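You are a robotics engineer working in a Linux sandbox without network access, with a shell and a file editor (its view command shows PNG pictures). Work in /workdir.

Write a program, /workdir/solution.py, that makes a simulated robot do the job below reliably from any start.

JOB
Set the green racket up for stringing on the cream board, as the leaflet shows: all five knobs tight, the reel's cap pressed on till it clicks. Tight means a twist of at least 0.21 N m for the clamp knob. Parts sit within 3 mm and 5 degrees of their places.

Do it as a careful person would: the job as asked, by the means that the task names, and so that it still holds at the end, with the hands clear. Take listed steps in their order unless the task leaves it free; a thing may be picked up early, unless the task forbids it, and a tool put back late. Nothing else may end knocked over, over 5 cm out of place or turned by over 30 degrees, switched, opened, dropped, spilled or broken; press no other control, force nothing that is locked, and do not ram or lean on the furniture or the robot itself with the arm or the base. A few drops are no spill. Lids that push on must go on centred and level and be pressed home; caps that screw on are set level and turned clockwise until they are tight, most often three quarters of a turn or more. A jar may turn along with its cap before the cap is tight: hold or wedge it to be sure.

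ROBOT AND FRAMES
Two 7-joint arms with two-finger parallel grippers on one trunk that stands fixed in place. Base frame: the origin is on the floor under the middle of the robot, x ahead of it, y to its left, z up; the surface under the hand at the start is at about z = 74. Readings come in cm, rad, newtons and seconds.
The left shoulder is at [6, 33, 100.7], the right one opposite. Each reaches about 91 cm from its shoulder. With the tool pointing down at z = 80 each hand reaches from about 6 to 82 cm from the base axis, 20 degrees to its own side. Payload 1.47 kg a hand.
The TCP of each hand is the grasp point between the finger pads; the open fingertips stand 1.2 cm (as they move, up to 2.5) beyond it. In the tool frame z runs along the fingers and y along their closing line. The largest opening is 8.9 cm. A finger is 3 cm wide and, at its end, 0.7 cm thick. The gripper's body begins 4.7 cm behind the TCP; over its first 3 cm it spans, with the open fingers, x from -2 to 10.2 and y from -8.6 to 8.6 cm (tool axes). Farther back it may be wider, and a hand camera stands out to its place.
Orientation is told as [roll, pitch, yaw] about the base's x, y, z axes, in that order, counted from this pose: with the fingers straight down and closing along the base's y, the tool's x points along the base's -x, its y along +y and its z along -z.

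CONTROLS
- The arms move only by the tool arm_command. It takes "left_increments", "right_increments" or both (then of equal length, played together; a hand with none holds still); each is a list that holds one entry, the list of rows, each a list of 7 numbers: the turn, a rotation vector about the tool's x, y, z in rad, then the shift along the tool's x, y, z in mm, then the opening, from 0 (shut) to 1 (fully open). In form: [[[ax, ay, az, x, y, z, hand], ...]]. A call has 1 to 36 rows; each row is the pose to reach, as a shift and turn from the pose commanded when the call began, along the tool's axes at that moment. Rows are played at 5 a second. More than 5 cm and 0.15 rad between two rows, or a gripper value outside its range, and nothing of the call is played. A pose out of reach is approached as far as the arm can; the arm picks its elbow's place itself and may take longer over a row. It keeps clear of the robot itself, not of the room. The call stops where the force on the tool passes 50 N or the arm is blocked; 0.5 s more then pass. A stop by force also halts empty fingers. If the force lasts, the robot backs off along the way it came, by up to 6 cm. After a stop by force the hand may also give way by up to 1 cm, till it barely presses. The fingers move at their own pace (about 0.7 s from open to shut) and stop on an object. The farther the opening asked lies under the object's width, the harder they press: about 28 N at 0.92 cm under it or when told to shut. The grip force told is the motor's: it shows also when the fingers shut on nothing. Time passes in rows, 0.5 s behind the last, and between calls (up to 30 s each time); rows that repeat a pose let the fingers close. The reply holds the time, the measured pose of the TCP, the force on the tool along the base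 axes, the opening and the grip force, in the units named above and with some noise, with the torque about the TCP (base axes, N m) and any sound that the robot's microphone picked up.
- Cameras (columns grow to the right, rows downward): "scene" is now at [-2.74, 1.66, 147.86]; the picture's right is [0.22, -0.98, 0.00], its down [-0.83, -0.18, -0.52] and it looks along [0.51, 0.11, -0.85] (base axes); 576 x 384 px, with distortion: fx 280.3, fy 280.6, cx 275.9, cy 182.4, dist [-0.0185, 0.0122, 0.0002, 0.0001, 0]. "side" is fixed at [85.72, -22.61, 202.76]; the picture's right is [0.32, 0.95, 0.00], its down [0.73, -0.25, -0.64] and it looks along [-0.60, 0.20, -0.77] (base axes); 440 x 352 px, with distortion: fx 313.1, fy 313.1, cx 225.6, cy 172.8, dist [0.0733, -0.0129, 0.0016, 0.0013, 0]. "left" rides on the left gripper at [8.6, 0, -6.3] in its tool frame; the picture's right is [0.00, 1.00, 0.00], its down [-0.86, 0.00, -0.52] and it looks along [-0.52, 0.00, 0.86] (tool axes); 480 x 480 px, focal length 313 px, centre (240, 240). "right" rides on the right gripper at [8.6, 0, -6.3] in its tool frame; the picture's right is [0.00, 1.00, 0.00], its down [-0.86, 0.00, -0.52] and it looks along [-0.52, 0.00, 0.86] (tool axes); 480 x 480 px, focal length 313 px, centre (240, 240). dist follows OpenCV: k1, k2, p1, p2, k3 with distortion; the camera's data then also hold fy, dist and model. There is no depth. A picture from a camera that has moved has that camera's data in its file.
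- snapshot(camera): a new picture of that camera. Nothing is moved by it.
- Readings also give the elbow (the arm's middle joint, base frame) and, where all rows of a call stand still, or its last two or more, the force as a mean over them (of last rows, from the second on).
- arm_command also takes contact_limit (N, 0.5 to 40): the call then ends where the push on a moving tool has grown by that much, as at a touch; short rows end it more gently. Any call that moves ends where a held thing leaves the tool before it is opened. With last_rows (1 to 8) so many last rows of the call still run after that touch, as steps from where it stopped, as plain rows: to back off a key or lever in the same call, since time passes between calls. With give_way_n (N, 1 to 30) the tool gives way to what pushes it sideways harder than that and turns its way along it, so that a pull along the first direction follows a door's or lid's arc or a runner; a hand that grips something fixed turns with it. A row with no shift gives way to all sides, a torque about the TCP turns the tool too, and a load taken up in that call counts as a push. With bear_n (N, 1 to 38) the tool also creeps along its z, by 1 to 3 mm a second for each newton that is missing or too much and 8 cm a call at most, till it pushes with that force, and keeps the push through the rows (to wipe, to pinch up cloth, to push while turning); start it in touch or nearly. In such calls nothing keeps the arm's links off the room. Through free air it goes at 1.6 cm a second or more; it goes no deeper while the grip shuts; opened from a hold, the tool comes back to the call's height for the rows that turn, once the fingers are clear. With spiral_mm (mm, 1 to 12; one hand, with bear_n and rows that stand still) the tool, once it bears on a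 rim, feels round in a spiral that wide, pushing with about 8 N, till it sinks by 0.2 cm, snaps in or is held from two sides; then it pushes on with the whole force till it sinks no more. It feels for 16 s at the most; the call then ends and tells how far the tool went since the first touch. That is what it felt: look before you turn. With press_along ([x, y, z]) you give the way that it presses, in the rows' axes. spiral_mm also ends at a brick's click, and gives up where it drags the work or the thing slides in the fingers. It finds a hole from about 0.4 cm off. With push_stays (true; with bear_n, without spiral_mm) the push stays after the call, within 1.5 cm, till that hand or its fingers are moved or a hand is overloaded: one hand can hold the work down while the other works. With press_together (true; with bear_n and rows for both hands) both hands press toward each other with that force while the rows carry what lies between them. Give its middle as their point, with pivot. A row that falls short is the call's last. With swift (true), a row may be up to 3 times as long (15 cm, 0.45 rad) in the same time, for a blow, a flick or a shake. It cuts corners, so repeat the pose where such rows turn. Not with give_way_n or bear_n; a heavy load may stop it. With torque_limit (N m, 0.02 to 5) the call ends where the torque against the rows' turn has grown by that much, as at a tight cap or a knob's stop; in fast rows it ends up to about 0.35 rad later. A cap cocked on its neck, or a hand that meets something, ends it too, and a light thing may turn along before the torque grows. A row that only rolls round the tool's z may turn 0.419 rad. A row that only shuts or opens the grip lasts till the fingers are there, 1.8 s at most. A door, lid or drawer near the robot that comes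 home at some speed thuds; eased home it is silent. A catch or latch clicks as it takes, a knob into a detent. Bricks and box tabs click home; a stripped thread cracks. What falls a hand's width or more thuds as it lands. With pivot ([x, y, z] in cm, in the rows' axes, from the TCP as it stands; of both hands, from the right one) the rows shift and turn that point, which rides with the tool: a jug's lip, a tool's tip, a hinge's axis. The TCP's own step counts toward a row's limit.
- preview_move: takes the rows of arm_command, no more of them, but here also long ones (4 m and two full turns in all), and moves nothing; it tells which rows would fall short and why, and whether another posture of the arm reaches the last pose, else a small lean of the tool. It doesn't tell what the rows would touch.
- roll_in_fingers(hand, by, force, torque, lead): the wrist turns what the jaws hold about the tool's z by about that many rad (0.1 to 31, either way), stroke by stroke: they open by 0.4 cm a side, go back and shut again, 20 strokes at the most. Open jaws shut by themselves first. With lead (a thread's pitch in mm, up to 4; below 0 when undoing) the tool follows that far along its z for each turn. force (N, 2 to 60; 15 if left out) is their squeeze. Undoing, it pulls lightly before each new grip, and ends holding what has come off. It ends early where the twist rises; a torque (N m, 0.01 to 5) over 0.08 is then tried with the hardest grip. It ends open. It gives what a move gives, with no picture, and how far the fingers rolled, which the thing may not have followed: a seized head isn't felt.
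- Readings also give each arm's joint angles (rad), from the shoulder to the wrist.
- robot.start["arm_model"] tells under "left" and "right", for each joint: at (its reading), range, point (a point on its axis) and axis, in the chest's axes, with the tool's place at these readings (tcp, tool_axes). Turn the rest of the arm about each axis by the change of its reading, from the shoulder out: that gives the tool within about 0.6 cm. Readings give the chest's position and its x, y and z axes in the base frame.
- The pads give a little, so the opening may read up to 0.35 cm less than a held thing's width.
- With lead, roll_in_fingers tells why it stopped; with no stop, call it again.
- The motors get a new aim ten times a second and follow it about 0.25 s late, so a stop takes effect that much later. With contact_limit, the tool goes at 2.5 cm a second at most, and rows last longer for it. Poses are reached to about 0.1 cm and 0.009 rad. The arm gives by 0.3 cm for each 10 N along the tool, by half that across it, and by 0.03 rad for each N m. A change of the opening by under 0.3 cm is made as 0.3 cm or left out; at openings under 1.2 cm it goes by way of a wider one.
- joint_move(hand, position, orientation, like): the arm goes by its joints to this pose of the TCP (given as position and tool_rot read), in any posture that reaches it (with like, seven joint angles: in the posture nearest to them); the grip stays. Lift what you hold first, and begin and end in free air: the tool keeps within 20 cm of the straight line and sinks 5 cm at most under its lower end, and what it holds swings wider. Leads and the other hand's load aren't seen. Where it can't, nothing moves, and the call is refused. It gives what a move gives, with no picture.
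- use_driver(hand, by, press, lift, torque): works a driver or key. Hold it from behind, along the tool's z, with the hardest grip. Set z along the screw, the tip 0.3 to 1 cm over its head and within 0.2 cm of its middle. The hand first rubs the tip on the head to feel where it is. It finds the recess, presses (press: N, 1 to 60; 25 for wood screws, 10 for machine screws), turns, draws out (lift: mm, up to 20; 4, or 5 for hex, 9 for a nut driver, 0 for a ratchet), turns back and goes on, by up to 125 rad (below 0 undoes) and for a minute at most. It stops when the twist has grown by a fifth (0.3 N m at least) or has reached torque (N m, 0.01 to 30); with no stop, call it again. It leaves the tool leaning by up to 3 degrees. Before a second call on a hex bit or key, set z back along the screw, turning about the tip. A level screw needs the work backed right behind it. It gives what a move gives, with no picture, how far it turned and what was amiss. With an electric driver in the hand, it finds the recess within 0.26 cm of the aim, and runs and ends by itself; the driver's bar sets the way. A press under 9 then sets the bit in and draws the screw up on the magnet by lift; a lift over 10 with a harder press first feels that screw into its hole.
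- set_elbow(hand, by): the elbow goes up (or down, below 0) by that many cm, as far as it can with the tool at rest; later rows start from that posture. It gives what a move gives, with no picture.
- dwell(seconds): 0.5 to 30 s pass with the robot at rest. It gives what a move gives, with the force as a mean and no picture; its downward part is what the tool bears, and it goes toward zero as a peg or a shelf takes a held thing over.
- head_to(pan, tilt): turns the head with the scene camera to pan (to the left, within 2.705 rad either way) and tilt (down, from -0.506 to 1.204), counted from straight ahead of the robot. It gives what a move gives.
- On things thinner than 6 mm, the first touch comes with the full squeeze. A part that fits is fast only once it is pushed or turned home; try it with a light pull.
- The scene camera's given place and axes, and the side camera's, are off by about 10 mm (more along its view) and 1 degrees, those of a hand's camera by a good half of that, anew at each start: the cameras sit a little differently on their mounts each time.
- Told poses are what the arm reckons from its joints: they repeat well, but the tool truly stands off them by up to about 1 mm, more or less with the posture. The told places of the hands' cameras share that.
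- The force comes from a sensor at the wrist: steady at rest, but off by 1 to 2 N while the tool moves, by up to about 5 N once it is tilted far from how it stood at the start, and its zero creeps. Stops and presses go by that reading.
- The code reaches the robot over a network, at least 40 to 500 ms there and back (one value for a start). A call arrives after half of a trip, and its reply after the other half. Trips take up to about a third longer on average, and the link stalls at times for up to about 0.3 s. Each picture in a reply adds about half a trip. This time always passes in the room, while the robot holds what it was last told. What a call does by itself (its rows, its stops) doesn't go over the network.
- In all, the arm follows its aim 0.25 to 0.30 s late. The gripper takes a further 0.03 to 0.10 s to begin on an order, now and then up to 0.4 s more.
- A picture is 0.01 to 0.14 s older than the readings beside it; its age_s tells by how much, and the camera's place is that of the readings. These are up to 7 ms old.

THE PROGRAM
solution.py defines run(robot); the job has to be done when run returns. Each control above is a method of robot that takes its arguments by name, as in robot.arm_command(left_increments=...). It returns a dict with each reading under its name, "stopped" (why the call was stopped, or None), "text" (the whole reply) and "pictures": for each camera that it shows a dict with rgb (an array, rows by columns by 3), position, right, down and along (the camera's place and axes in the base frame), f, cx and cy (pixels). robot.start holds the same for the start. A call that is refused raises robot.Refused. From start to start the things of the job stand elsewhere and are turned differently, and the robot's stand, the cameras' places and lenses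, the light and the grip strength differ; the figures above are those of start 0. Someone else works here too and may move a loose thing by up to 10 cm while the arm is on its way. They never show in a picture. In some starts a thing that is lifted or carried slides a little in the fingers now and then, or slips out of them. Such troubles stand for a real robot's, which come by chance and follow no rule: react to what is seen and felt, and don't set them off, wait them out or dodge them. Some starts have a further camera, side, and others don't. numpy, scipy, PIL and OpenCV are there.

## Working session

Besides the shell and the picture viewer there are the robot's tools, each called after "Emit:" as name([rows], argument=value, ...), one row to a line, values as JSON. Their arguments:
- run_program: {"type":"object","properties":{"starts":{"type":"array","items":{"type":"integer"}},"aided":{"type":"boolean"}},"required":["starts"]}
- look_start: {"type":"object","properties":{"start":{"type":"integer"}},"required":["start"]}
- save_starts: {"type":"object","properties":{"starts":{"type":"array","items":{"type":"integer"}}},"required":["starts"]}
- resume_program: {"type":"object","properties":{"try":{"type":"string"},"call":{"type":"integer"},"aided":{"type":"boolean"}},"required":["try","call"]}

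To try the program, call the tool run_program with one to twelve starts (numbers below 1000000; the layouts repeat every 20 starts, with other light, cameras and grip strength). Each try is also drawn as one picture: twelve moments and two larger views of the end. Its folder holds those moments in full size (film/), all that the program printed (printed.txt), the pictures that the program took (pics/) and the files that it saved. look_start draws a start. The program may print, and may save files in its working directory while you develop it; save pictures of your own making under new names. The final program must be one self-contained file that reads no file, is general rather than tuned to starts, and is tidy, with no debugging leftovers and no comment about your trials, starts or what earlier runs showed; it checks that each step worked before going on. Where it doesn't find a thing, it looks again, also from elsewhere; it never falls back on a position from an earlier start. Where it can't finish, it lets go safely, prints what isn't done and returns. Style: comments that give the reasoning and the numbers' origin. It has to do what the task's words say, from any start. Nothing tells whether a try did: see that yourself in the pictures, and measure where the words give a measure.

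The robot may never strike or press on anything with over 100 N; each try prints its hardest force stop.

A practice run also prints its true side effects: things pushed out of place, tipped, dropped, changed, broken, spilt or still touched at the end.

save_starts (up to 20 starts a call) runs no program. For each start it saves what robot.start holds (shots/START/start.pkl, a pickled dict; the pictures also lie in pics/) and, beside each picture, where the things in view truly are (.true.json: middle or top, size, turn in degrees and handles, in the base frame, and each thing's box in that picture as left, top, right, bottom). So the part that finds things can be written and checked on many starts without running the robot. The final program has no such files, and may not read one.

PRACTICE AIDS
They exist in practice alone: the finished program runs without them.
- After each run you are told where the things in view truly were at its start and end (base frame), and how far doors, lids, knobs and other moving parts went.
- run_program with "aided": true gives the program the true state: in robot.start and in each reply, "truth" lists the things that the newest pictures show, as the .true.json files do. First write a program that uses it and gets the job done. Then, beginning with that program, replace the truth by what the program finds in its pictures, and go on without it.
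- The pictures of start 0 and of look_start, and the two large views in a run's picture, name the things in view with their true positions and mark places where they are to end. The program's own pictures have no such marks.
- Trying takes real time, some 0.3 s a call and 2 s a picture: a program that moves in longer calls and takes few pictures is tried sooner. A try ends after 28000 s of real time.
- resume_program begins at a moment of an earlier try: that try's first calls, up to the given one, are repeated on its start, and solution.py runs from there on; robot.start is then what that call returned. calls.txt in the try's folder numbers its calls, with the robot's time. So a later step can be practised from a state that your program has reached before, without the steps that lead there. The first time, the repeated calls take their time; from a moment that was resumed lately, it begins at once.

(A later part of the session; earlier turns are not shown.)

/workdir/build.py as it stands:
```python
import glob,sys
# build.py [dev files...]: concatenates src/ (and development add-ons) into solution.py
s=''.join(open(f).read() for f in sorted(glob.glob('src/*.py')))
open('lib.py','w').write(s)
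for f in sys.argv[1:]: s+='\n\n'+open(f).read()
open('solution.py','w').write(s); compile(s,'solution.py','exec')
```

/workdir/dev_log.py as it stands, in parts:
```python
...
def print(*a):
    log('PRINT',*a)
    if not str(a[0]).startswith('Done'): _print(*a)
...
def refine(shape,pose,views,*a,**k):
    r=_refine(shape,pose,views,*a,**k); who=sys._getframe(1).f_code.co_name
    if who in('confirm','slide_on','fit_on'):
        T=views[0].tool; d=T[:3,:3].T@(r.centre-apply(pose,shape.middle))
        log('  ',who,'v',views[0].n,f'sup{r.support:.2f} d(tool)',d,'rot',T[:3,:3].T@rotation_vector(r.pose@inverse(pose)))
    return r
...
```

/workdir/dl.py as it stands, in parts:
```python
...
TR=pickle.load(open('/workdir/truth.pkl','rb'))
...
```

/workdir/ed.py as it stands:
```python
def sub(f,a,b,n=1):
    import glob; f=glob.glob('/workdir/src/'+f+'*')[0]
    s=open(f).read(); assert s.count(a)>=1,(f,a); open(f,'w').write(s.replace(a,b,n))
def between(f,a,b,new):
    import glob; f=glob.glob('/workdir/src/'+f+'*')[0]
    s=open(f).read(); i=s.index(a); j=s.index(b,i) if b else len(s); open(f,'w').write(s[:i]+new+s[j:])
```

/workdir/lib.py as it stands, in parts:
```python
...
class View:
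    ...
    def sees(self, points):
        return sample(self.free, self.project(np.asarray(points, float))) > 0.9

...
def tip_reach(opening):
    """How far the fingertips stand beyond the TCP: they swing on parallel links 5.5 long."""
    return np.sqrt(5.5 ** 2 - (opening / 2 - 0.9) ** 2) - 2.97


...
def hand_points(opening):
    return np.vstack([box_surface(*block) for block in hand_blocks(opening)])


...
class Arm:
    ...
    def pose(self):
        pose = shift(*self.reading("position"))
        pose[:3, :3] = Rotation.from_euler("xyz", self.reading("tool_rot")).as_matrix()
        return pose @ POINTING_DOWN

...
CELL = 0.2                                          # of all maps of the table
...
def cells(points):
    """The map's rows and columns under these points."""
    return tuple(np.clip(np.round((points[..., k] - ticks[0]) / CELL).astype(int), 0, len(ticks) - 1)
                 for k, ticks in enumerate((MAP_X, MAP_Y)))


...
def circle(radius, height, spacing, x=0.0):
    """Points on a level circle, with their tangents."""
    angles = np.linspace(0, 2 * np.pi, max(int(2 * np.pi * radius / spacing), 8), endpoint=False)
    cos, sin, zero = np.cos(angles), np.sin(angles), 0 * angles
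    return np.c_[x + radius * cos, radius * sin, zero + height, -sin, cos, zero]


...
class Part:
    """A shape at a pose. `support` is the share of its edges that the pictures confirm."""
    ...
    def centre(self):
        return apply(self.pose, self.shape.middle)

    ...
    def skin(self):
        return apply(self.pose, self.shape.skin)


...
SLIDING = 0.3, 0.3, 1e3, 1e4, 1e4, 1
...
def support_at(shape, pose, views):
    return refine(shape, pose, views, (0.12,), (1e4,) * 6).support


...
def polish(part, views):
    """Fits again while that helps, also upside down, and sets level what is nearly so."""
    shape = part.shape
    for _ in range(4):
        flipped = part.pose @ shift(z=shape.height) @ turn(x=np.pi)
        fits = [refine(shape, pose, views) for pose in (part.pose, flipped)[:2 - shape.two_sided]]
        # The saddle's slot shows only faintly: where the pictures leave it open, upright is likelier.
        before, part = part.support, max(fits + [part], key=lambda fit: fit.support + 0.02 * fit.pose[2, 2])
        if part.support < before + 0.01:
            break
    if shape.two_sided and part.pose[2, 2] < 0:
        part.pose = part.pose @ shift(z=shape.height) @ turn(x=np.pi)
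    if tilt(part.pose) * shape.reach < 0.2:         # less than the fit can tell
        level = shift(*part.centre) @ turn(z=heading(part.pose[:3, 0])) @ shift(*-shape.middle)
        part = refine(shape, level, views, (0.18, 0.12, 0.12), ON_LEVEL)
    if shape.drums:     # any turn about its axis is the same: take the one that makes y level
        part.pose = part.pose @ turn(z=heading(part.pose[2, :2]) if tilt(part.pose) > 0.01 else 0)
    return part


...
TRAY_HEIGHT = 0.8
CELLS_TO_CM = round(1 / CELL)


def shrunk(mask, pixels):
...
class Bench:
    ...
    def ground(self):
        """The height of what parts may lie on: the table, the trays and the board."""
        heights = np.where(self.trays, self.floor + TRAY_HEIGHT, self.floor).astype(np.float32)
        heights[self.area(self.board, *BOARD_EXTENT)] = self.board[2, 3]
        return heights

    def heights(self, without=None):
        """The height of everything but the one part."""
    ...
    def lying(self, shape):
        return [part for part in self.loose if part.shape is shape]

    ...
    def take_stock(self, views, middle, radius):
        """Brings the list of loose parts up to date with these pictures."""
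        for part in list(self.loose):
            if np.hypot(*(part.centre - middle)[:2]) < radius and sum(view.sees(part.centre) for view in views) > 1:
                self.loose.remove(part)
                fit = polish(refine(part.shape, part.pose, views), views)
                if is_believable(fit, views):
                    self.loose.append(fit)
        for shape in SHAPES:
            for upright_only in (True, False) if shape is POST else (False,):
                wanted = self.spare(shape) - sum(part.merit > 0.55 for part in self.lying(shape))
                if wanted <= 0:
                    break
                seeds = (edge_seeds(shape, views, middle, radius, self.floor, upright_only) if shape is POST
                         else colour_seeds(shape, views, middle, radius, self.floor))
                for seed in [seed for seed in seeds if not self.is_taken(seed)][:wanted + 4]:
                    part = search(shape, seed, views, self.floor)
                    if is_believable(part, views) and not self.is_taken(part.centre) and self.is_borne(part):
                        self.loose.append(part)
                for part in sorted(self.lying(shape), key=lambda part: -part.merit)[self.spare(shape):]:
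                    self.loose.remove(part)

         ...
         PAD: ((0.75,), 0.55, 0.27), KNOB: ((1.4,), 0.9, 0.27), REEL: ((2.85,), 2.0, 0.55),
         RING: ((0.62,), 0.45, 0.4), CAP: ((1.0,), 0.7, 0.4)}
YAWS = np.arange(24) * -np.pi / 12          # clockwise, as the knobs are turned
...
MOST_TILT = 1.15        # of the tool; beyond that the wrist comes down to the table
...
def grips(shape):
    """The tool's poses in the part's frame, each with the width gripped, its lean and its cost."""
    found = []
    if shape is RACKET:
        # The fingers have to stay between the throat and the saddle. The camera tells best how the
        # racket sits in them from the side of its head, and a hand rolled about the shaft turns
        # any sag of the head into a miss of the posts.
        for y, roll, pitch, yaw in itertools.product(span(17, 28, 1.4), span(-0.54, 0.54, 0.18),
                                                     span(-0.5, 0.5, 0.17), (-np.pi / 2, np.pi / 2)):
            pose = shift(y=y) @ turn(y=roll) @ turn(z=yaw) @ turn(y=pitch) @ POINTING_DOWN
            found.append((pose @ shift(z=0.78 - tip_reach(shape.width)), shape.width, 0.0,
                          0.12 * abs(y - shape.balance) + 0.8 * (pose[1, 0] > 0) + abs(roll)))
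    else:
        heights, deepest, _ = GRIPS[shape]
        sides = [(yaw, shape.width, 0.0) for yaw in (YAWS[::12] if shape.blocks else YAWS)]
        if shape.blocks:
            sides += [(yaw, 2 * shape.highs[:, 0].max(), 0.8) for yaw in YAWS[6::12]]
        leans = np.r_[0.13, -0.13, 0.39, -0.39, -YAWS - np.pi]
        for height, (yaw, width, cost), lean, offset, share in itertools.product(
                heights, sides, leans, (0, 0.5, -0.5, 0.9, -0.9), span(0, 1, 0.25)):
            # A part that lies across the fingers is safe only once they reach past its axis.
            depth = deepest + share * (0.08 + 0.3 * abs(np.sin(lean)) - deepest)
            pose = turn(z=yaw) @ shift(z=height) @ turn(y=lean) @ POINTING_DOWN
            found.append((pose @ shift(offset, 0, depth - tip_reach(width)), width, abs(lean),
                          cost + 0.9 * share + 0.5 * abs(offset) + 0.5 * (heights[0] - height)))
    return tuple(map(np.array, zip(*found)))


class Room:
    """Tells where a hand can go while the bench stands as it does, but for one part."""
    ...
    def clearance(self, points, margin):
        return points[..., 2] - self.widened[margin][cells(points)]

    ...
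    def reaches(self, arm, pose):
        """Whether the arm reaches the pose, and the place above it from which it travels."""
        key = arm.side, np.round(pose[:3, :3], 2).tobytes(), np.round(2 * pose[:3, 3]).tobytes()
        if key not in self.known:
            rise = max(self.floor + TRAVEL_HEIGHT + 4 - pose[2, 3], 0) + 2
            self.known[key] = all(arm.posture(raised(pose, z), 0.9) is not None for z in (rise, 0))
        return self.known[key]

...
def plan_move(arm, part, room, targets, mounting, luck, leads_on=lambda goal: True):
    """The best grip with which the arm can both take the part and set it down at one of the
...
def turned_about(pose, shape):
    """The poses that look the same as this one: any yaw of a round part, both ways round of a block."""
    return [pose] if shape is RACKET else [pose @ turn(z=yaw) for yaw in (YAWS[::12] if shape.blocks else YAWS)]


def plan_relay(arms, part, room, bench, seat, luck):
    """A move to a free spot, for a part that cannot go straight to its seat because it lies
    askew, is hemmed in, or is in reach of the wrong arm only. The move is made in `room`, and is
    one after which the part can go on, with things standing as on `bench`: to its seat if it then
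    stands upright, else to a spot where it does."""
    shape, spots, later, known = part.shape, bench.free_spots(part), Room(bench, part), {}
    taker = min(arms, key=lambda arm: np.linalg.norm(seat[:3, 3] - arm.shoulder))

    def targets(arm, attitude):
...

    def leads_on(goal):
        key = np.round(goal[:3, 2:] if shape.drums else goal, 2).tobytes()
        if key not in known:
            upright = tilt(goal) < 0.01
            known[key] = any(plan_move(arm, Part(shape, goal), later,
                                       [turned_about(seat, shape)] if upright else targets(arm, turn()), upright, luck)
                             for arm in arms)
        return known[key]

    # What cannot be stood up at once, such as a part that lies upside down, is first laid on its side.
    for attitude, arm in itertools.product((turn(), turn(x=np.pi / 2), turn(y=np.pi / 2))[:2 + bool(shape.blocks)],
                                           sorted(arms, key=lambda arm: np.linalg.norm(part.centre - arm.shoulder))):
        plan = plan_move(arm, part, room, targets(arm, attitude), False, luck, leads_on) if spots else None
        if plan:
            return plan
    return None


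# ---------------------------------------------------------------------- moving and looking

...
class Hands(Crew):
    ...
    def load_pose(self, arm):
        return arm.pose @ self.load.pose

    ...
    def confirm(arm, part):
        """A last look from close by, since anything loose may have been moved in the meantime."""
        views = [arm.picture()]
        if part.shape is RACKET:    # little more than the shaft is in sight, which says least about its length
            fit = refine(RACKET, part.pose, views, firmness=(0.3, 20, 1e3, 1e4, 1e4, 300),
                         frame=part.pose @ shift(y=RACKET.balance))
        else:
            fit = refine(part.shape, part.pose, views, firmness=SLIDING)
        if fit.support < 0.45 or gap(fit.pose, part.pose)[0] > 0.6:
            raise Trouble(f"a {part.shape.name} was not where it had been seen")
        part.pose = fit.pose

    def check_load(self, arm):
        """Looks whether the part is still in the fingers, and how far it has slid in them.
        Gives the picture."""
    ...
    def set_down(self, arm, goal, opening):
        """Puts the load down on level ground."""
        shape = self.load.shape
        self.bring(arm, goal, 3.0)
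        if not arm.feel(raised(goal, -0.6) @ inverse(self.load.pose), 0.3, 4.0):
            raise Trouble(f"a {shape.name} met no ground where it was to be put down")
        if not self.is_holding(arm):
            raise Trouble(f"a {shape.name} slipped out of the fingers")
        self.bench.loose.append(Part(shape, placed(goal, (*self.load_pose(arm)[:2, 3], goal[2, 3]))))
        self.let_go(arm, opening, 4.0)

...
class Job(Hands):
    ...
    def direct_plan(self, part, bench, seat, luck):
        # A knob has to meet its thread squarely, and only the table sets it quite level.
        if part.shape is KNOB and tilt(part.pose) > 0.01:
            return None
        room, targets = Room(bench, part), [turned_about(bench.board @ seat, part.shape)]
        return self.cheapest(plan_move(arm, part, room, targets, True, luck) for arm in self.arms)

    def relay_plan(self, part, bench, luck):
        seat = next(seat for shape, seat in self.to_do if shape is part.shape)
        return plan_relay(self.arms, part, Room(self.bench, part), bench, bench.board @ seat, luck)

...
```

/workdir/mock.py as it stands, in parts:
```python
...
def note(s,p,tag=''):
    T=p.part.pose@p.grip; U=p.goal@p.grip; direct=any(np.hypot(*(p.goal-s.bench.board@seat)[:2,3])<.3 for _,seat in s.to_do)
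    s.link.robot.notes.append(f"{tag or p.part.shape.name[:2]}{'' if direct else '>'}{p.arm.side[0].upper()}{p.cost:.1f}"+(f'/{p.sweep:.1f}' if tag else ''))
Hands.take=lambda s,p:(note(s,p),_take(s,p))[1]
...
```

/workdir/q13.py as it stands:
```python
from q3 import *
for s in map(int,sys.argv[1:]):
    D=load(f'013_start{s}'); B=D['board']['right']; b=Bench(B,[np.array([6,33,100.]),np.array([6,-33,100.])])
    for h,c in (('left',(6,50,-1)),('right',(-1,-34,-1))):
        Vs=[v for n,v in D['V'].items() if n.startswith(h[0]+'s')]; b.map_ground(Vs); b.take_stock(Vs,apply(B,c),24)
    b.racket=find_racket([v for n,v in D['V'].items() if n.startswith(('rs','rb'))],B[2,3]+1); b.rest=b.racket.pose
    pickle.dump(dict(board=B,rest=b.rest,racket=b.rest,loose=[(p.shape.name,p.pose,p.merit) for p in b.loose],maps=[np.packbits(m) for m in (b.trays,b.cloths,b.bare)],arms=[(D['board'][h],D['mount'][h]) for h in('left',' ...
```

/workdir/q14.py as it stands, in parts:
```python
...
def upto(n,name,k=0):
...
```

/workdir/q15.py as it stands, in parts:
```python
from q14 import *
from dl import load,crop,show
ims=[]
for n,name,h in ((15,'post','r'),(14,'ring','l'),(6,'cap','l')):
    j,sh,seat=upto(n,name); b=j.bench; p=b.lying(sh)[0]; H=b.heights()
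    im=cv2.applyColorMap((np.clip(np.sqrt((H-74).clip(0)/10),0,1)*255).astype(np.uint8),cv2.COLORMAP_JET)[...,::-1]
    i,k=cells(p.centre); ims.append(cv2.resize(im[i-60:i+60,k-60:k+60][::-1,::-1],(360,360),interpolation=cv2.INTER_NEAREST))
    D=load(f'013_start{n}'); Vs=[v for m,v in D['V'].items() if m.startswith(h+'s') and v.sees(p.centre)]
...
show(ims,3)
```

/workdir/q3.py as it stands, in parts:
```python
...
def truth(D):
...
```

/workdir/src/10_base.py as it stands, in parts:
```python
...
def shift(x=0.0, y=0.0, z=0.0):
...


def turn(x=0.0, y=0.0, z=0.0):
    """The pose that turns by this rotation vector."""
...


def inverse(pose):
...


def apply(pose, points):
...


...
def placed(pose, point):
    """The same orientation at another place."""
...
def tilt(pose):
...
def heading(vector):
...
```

```bash
cd /workdir; export OMP_NUM_THREADS=1; cat > q17.py <<'E'
from q14 import *
import collections
for n,name,k in ((15,'post',1),(14,'ring',0)):
    j,sh,seat=upto(n,name); b=j.bench; p=b.lying(sh)[0]; a=j.arms[k]
    if n==14: p.pose=shift(78.3,29.9,74.03)
    room=Room(b,p); poses,w,leans,c=grips(sh); res=[]
    for i in range(len(w)):
        T=p.pose@poses[i]
        if -T[2,2]<np.cos(MOST_TILT): continue
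        o=w[i]+.7; pts=hand_points(round(o,1)); need=np.clip(0.12+0.08*(tip_reach(o)-1-pts[:,2]),.12,.6)
        cl=room.clearance(apply(T,pts),0.0)-need; m=cl.argmin()
        if cl[m]>-.3 and room.reaches(a,T): res.append((cl[m],leans[i],np.arccos(-T[2,2]),pts[m],apply(T,pts[m]),c[i]))
    res.sort(key=lambda r:-r[0]); print(n,len(res),b.floor)
    for r in res[:6]: print('  ',*[np.round(x,2) for x in r])
    luck=lambda n:0
    print(j.direct_plan(p,b,seat,luck) is not None, j.relay_plan(p,b,luck) is not None)
E
python3 q17.py; python3 -c "
from dl import *
print([t for t in TR[15] if t[3]>50],[t for t in TR[15] if 'racket' in t[0]])"; grep -o '{"name": "frame post"[^}]*"tilt": 90[^}]*}' shots/15/pics/*scene.true.json
```

```text
15 138 74.05156340612615
   1.06 1.57 0.01 [-1.5   2.05  2.41] [ 51.36 -31.08  75.24] 1.35
   1.06 1.57 0.01 [1.5  2.05 2.41] [ 52.25 -27.08  75.24] 1.35
   1.06 1.57 0.01 [-1.5   2.05  2.41] [ 51.07 -31.02  75.23] 1.5
   1.06 1.57 0.01 [1.5  2.05 2.41] [ 51.96 -27.02  75.23] 1.5
   0.98 1.57 0.01 [-1.5   2.05  2.41] [ 51.36 -31.08  75.16] 1.12
   0.98 1.57 0.01 [1.5  2.05 2.41] [ 52.25 -27.08  75.16] 1.12
False False
14 740 74.02955605471958
   0.3 0.13 0.13 [1.5  1.75 2.46] [77.8  31.84 74.45] 1.15
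   0.3 0.13 0.13 [-1.5   1.75  2.46] [77.32 28.15 74.45] 1.15
   0.3 0.13 0.13 [1.5  1.75 2.46] [76.9  31.34 74.45] 1.15
   0.23 0.26 0.26 [1.5  1.75 2.46] [78.22 31.73 74.38] 1.35
   0.23 0.26 0.26 [1.5  1.75 2.46] [78.7  31.69 74.38] 1.35
   0.23 0.26 0.26 [1.5  1.75 2.46] [79.15 31.53 74.38] 1.35
True True
[('frame post', array([ 53.9, -29.6,  75.6]), 77.0, 90.0)] [('part-strung racket', array([66.1, -2.1, 77.1]), -90.0, 0.0)]
{"name": "frame post", "centre": [53.9, -29.6, 75.6], "size": [3.4, 3.4, 4.6], "yaw": 77.0, "tilt": 90, "foot_top_z": [73.3, 77.8], "box": [350, 164, 359, 176]}
```

```bash
cd /workdir; export OMP_NUM_THREADS=1; python3 - <<'E'
from ed import *
between('60','    # What cannot be stood up at once','        plan = plan_move(arm, part, room, targets(arm, attitude)','''    # What cannot be stood up at once, such as a part that lies upside down, is first laid on its side.
    sides = [turn(y=-np.pi / 2)] + [turn(y=np.pi / 2), turn(x=np.pi / 2), turn(x=-np.pi / 2)] * bool(shape.blocks)
    for attitude, arm in itertools.product([turn()] + sides,
                                           sorted(arms, key=lambda arm: np.linalg.norm(part.centre - arm.shoulder))):
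''')
sub('45','take the one that makes y level','take the one that makes x point up')
sub('50','''                    self.loose.remove(part)

    def is_taken''','''                    self.loose.remove(part)
        for part in self.loose:
            if sum(view.sees(part.centre) for view in views) > 1:
                self.lay_flat(part, views)

    def lay_flat(self, part, views):
        """A part with nothing near it to lean on lies flat on the ground, which tells its height
        and its tilt more exactly than pictures from afar do."""
        shape = part.shape
        around = self.heights(part)[cells(apply(placed(turn(), part.centre), 1.3 * shape.reach * DISC))]
        flat = shift(*part.centre[:2], around.max()) @ turn(z=heading(part.pose[:3, 0]))
        if np.ptp(around) < 0.1 and tilt(part.pose) < 0.4 and abs(flat[2, 3] + shape.middle[2] - part.centre[2]) < 0.4:
            fit = refine(shape, flat, views, firmness=SLIDING)
            if fit.support > support_at(shape, part.pose, views) - 0.12:
                part.pose = placed(turn(z=heading(fit.pose[:3, 0])), (*fit.pose[:2, 3], flat[2, 3]))

    def is_taken''')
sub('50','''CELLS_TO_CM = round(1 / CELL)
''','''CELLS_TO_CM = round(1 / CELL)
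DISC = np.vstack([circle(radius, 0, 0.2)[:, :3] for radius in (0.3, 0.65, 1.0)])
''')
sub('90','''                part.pose = fit.pose

    def direct_plan''','''                part.pose = fit.pose
                self.bench.lay_flat(part, views)

    def direct_plan''')
E
python3 build.py dev_log.py; cat >> q13.py <<'E'
    T=truth(D); o=[]
    for p in b.loose:
        m=min(T,key=lambda t:np.linalg.norm(t['centre']-p.centre)); e=p.centre-m['centre']
        if np.linalg.norm(e)<1.5: o.append(f"{p.shape.name[:2]}{np.degrees(tilt(p.pose)):.0f}/{m['tilt']:.0f} z{e[2]:.2f}")
    print(' '.join(o))
E
(python3 q13.py 1 5 6 9 & python3 q13.py 14 15 16 19; wait); (timeout 550 python3 mock.py 14 & timeout 550 python3 mock.py 15; wait) 2>&1 | grep -v "^    \|^  File" | cut -c1-700
```

```text
1 18
sa0/0 z-0.03 ba0/0 z-0.06 re0/0 z-0.04 ri0/0 z0.05 po0/0 z0.00 po0/0 z0.01 po0/0 z-0.02 po0/0 z0.00 pa0/0 z0.02 pa0/0 z-0.05 pa0/0 z0.02 pa29/27 z-0.04 kn0/0 z0.04 kn0/0 z0.04
5 18
sa12/13 z-0.07 ba0/0 z-0.06 re0/0 z0.04 ri0/0 z0.08 po0/0 z0.01 po0/0 z-0.01 po0/0 z-0.00 po22/23 z0.05 pa28/25 z-0.02 pa0/0 z0.04 pa0/0 z-0.03 pa0/0 z-0.02 kn45/44 z-0.05 kn0/0 z0.07
6 18
sa0/0 z-0.06 ba0/0 z-0.08 re0/0 z0.01 ri0/0 z0.05 po0/0 z-0.04 po0/0 z-0.04 po0/0 z-0.03 po0/0 z-0.06 pa0/0 z0.01 pa0/0 z0.01 pa0/0 z-0.10 pa0/0 z-0.11 kn50/48 z-0.02 kn0/0 z0.04
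9 18
sa0/0 z-0.00 ba0/0 z-0.01 re12/12 z-0.02 ri0/0 z0.05 po0/0 z-0.01 po0/0 z-0.02 po0/0 z0.01 po0/0 z0.02 pa0/0 z0.02 pa0/0 z0.02 pa0/0 z-0.05 pa0/0 z-0.09 kn91/90 z-0.06 kn0/0 z0.04
14 18
sa10/11 z-0.07 ba0/0 z-0.08 re15/15 z-0.10 ri0/0 z0.06 po0/0 z0.00 po0/0 z-0.01 po0/0 z0.01 po24/24 z0.01 pa0/0 z0.03 pa0/0 z0.03 pa0/0 z-0.04 pa0/0 z-0.03 kn0/0 z0.05 kn0/0 z0.05 kn0/0 z0.05
15 18
sa0/0 z0.05 ba0/0 z0.03 re0/0 z0.02 ri0/0 z0.09 po0/0 z-0.01 po0/0 z0.01 po0/0 z-0.02 po90/90 z-0.04 pa0/0 z0.05 pa0/0 z0.05 pa0/0 z0.05 pa29/26 z0.02 kn0/0 z0.08 kn0/0 z0.08
16 18
sa0/0 z0.12 ba0/0 z-0.04 re0/0 z0.00 ri0/0 z0.15 po0/0 z0.04 po0/0 z0.05 po0/0 z0.03 po89/90 z0.02 pa0/0 z0.12 pa0/0 z0.02 pa0/0 z0.12 pa31/30 z-0.00 kn0/0 z0.08 kn0/0 z0.14
19 18
sa0/0 z-0.01 ba0/0 z-0.03 re0/0 z0.03 ri0/0 z0.05 po0/0 z-0.03 po0/0 z-0.03 po0/0 z-0.01 po0/0 z0.01 pa0/0 z0.03 pa0/0 z0.03 pa34/28 z-0.04 pa25/21 z-0.03 kn0/0 z0.06 kn0/0 z0.06
14 1350s cpu40  | poR1.9 poR0.9 poR0.7 poR1.9 saL4.1 raR1.2 baL1.9 paL0.0 paR0.3 paR0.0 paR0.0 knL0.8 SL0.5/5.5 knR0.3 SR0.5/2.9 knL1.7 SL0.0/5.5 knR0.0 SR0.0/5.5 knL1.9 SL0.5/5.5 reL0.7 riL1.0 caL1.2
15 1268s cpu394 STOP no way was found to take a cap | poL0.7 poR0.7 poR0.7 po>R1.5 poL3.1 ~ saL0.5 raL0.0 ~ baL0.2 paL0.0 paL0.5 paR0.0 paL1.5 knL0.0 SL0.5/5.5 knR0.0 SR0.0/5.5 knR0.0 SR0.0/5.5 knR0.0 SR0.0/5.5 kn>L1.0 knL0.0 SL0.0/5.5 reL0.2 riL0.0
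```

```bash
cd /workdir; export OMP_NUM_THREADS=1; sed -i "s/for n,name,h in .*/for n,name,h in ((15,'cap','l'),):/" q15.py; cat >> q15.py <<'E'
print(p.centre,p.pose[:3,2],p.skin[:,2].min()-b.floor, apply(inverse(b.board),p.centre))
E
python3 q15.py
```

```text
[51.55 64.38 74.94] [-1.    0.05  0.03] -0.034682912836402124 [ 5.14 58.03 -1.21]
```

View /workdir/v/a.png

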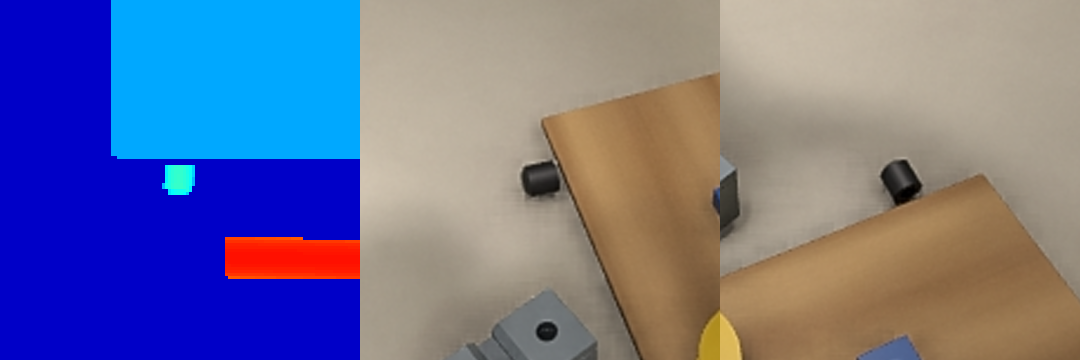

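```bash
cd /workdir; export OMP_NUM_THREADS=1; python3 - <<'E'
from ed import *
sub('60','CAP: ((1.0,), 0.7, 0.4)','CAP: ((1.0, 1.3), 0.7, 0.4)')
between('60','    def leads_on(goal):','        plan = plan_move(arm, part, room, targets(arm, attitude)','''    def leads_on(goal):
        there = Part(shape, at_rest(goal, shape))
        key = np.round(there.pose[:3, 2:] if shape.drums else there.pose, 2).tobytes()
        if key not in known:
            if tilt(there.pose) < 0.01:
                known[key] = any(plan_move(arm, there, later, [turned_about(seat, shape)], True, luck) for arm in arms)
            else:
                known[key] = any(plan_move(arm, there, later, targets(arm, attitude), False, luck)
                                 for attitude in standing[::-1] for arm in arms)
        return known[key]

    # The fingers are too wide to turn a small part through a right angle between two touches of
    # the table: it is let go while it still leans, and rocks upright.
    standing = [turn(y=-lean) for lean in ((0, 0.26, 0.45) if shape.drums and tilt(part.pose) > 0.3 else (0,))]
    # What cannot be stood up at once, such as a part that lies upside down, is first laid on its side.
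    lying = [turn(y=-np.pi / 2)] + [turn(y=np.pi / 2), turn(x=np.pi / 2), turn(x=-np.pi / 2)] * bool(shape.blocks)
    for attitude, arm in itertools.product(standing + lying,
                                           sorted(arms, key=lambda arm: np.linalg.norm(part.centre - arm.shoulder))):
''')
sub('60','def plan_relay(','''def at_rest(pose, shape):
    """The pose that a part takes when it is let go on level ground. All rock back from a lean of 0.6."""
    if tilt(pose) > 0.5:
        return pose
    return shift(*pose[:2, 3], apply(pose, shape.skin)[:, 2].min()) @ turn(z=heading(pose[:3, 0]))


def plan_relay(''')
sub('80','''        self.bench.loose.append(Part(shape, placed(goal, (*self.load_pose(arm)[:2, 3], goal[2, 3]))))''',
'''        left = placed(goal, (*self.load_pose(arm)[:2, 3], goal[2, 3]))
        self.bench.loose.append(Part(shape, at_rest(left, shape)))''')
E
python3 build.py dev_log.py; sed -i "s/+(f'\/{p.sweep:.1f}' if tag else ''))/+(f'\/{p.sweep:.1f}' if tag else '' if tilt(p.goal)<.01 else f't{tilt(p.goal):.1f}'))/" mock.py; (timeout 550 python3 mock.py 9 & timeout 550 python3 mock.py 15; wait) 2>&1 | grep -v "^    \|^  File" | cut -c1-700
```

```text
9 1260s cpu48 unreachable row [ 55.1  32.8 100.7] approach | poL0.7 poL1.2 poL0.7 poL1.2 saL0.5 raL0.0 baL0.2 paL0.2 paL1.9 paL0.0 paR0.0 knL0.0 SL0.0/5.5 knL0.0 SL0.0/5.5 knL0.0 SL0.0/5.5 knL0.0 SL0.0/5.5 kn>R3.8 ~ knL0.5 SL0.5/5.5 reL0.7 riL0.0 caL0.3
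15 1332s cpu49  | poL0.7 poR0.7 poR0.7 po>R6.6t0.3 poR0.7 ~ saL0.5 ca>L2.8t0.3 raL0.0 ~ baL0.2 paL0.0 paL0.5 paR0.0 paL1.5 knL0.0 SL0.5/5.5 knR0.0 SR0.0/5.5 knR0.0 SR0.0/5.5 knR0.0 SR0.0/5.5 kn>L1.0 knL0.0 SL0.0/5.5 reL0.2 riL0.0 caL0.8
```

```bash
cd /workdir; export OMP_NUM_THREADS=1; python3 - <<'E'
from ed import *
between('60','    # The fingers are too wide to turn',None,'''    # Attitudes, each with its cost. The fingers are too wide to turn a small part through a right angle
    # between two touches of the table: it is let go while it still leans, and rocks upright.
    leans = (0, 0.26, 0.45) if shape.drums and tilt(part.pose) > 0.3 else (0,)
    standing = [(turn(y=-lean), 4 * lean) for lean in leans]
    # What cannot be stood up at once, such as a part that lies upside down, is first laid on its side.
    sides = [turn(y=-np.pi / 2)] + [turn(y=np.pi / 2), turn(x=np.pi / 2), turn(x=-np.pi / 2)] * bool(shape.blocks)
    best = None
    for (attitude, extra), arm in itertools.product(
            standing + [(side, 4.0) for side in sides],
            sorted(arms, key=lambda arm: np.linalg.norm(part.centre - arm.shoulder))):
        if spots and (best is None or best.cost > extra + 2.5):
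            plan = plan_move(arm, part, room, targets(arm, attitude), False, luck, leads_on)
            if plan and (best is None or plan.cost + extra < best.cost - 0.5):
                best = plan._replace(cost=plan.cost + extra)
    return best
''')
sub('60','for attitude in standing[::-1] for arm in arms)','for attitude, _ in standing[::-1] for arm in arms)')
E
python3 build.py dev_log.py; (timeout 550 python3 mock.py 6 & timeout 550 python3 mock.py 15; wait) 2>&1 | grep -v "^    \|^  File" | cut -c1-700
```

```text
6 1288s cpu51  | poL0.7 poL0.7 poL0.7 poL1.1 saL0.5 ~ ca>L-0.2 raL0.0 ~ baL0.2 paL0.2 paL0.2 paR0.0 paR0.0 knL0.0 SL0.0/5.5 knL0.0 SL0.0/5.5 knL0.0 SL0.5/5.5 knL0.0 SL0.0/5.5 kn>R3.0t0.3 knL0.5 SL0.0/5.5 reL0.2 riL0.0 caL1.1
15 1332s cpu51  | poL0.7 poR0.7 poR0.7 po>R6.4t0.5 poR0.7 ~ saL0.5 ca>L3.8t0.3 raL0.0 ~ baL0.2 paL0.0 paL0.5 paR0.0 paL1.5 knL0.0 SL0.5/5.5 knR0.0 SR0.0/5.5 knR0.0 SR0.0/5.5 knR0.0 SR0.0/5.5 kn>L1.0 knL0.0 SL0.0/5.5 reL0.2 riL0.0 caL0.8
```

```bash
cd /workdir; python3 - <<'E'
from ed import *
sub('60','0.5 * (heights[0] - height)','0.5 * abs(height - heights[0])')
E
python3 build.py dev_log.py
```

```text
(no output)
```

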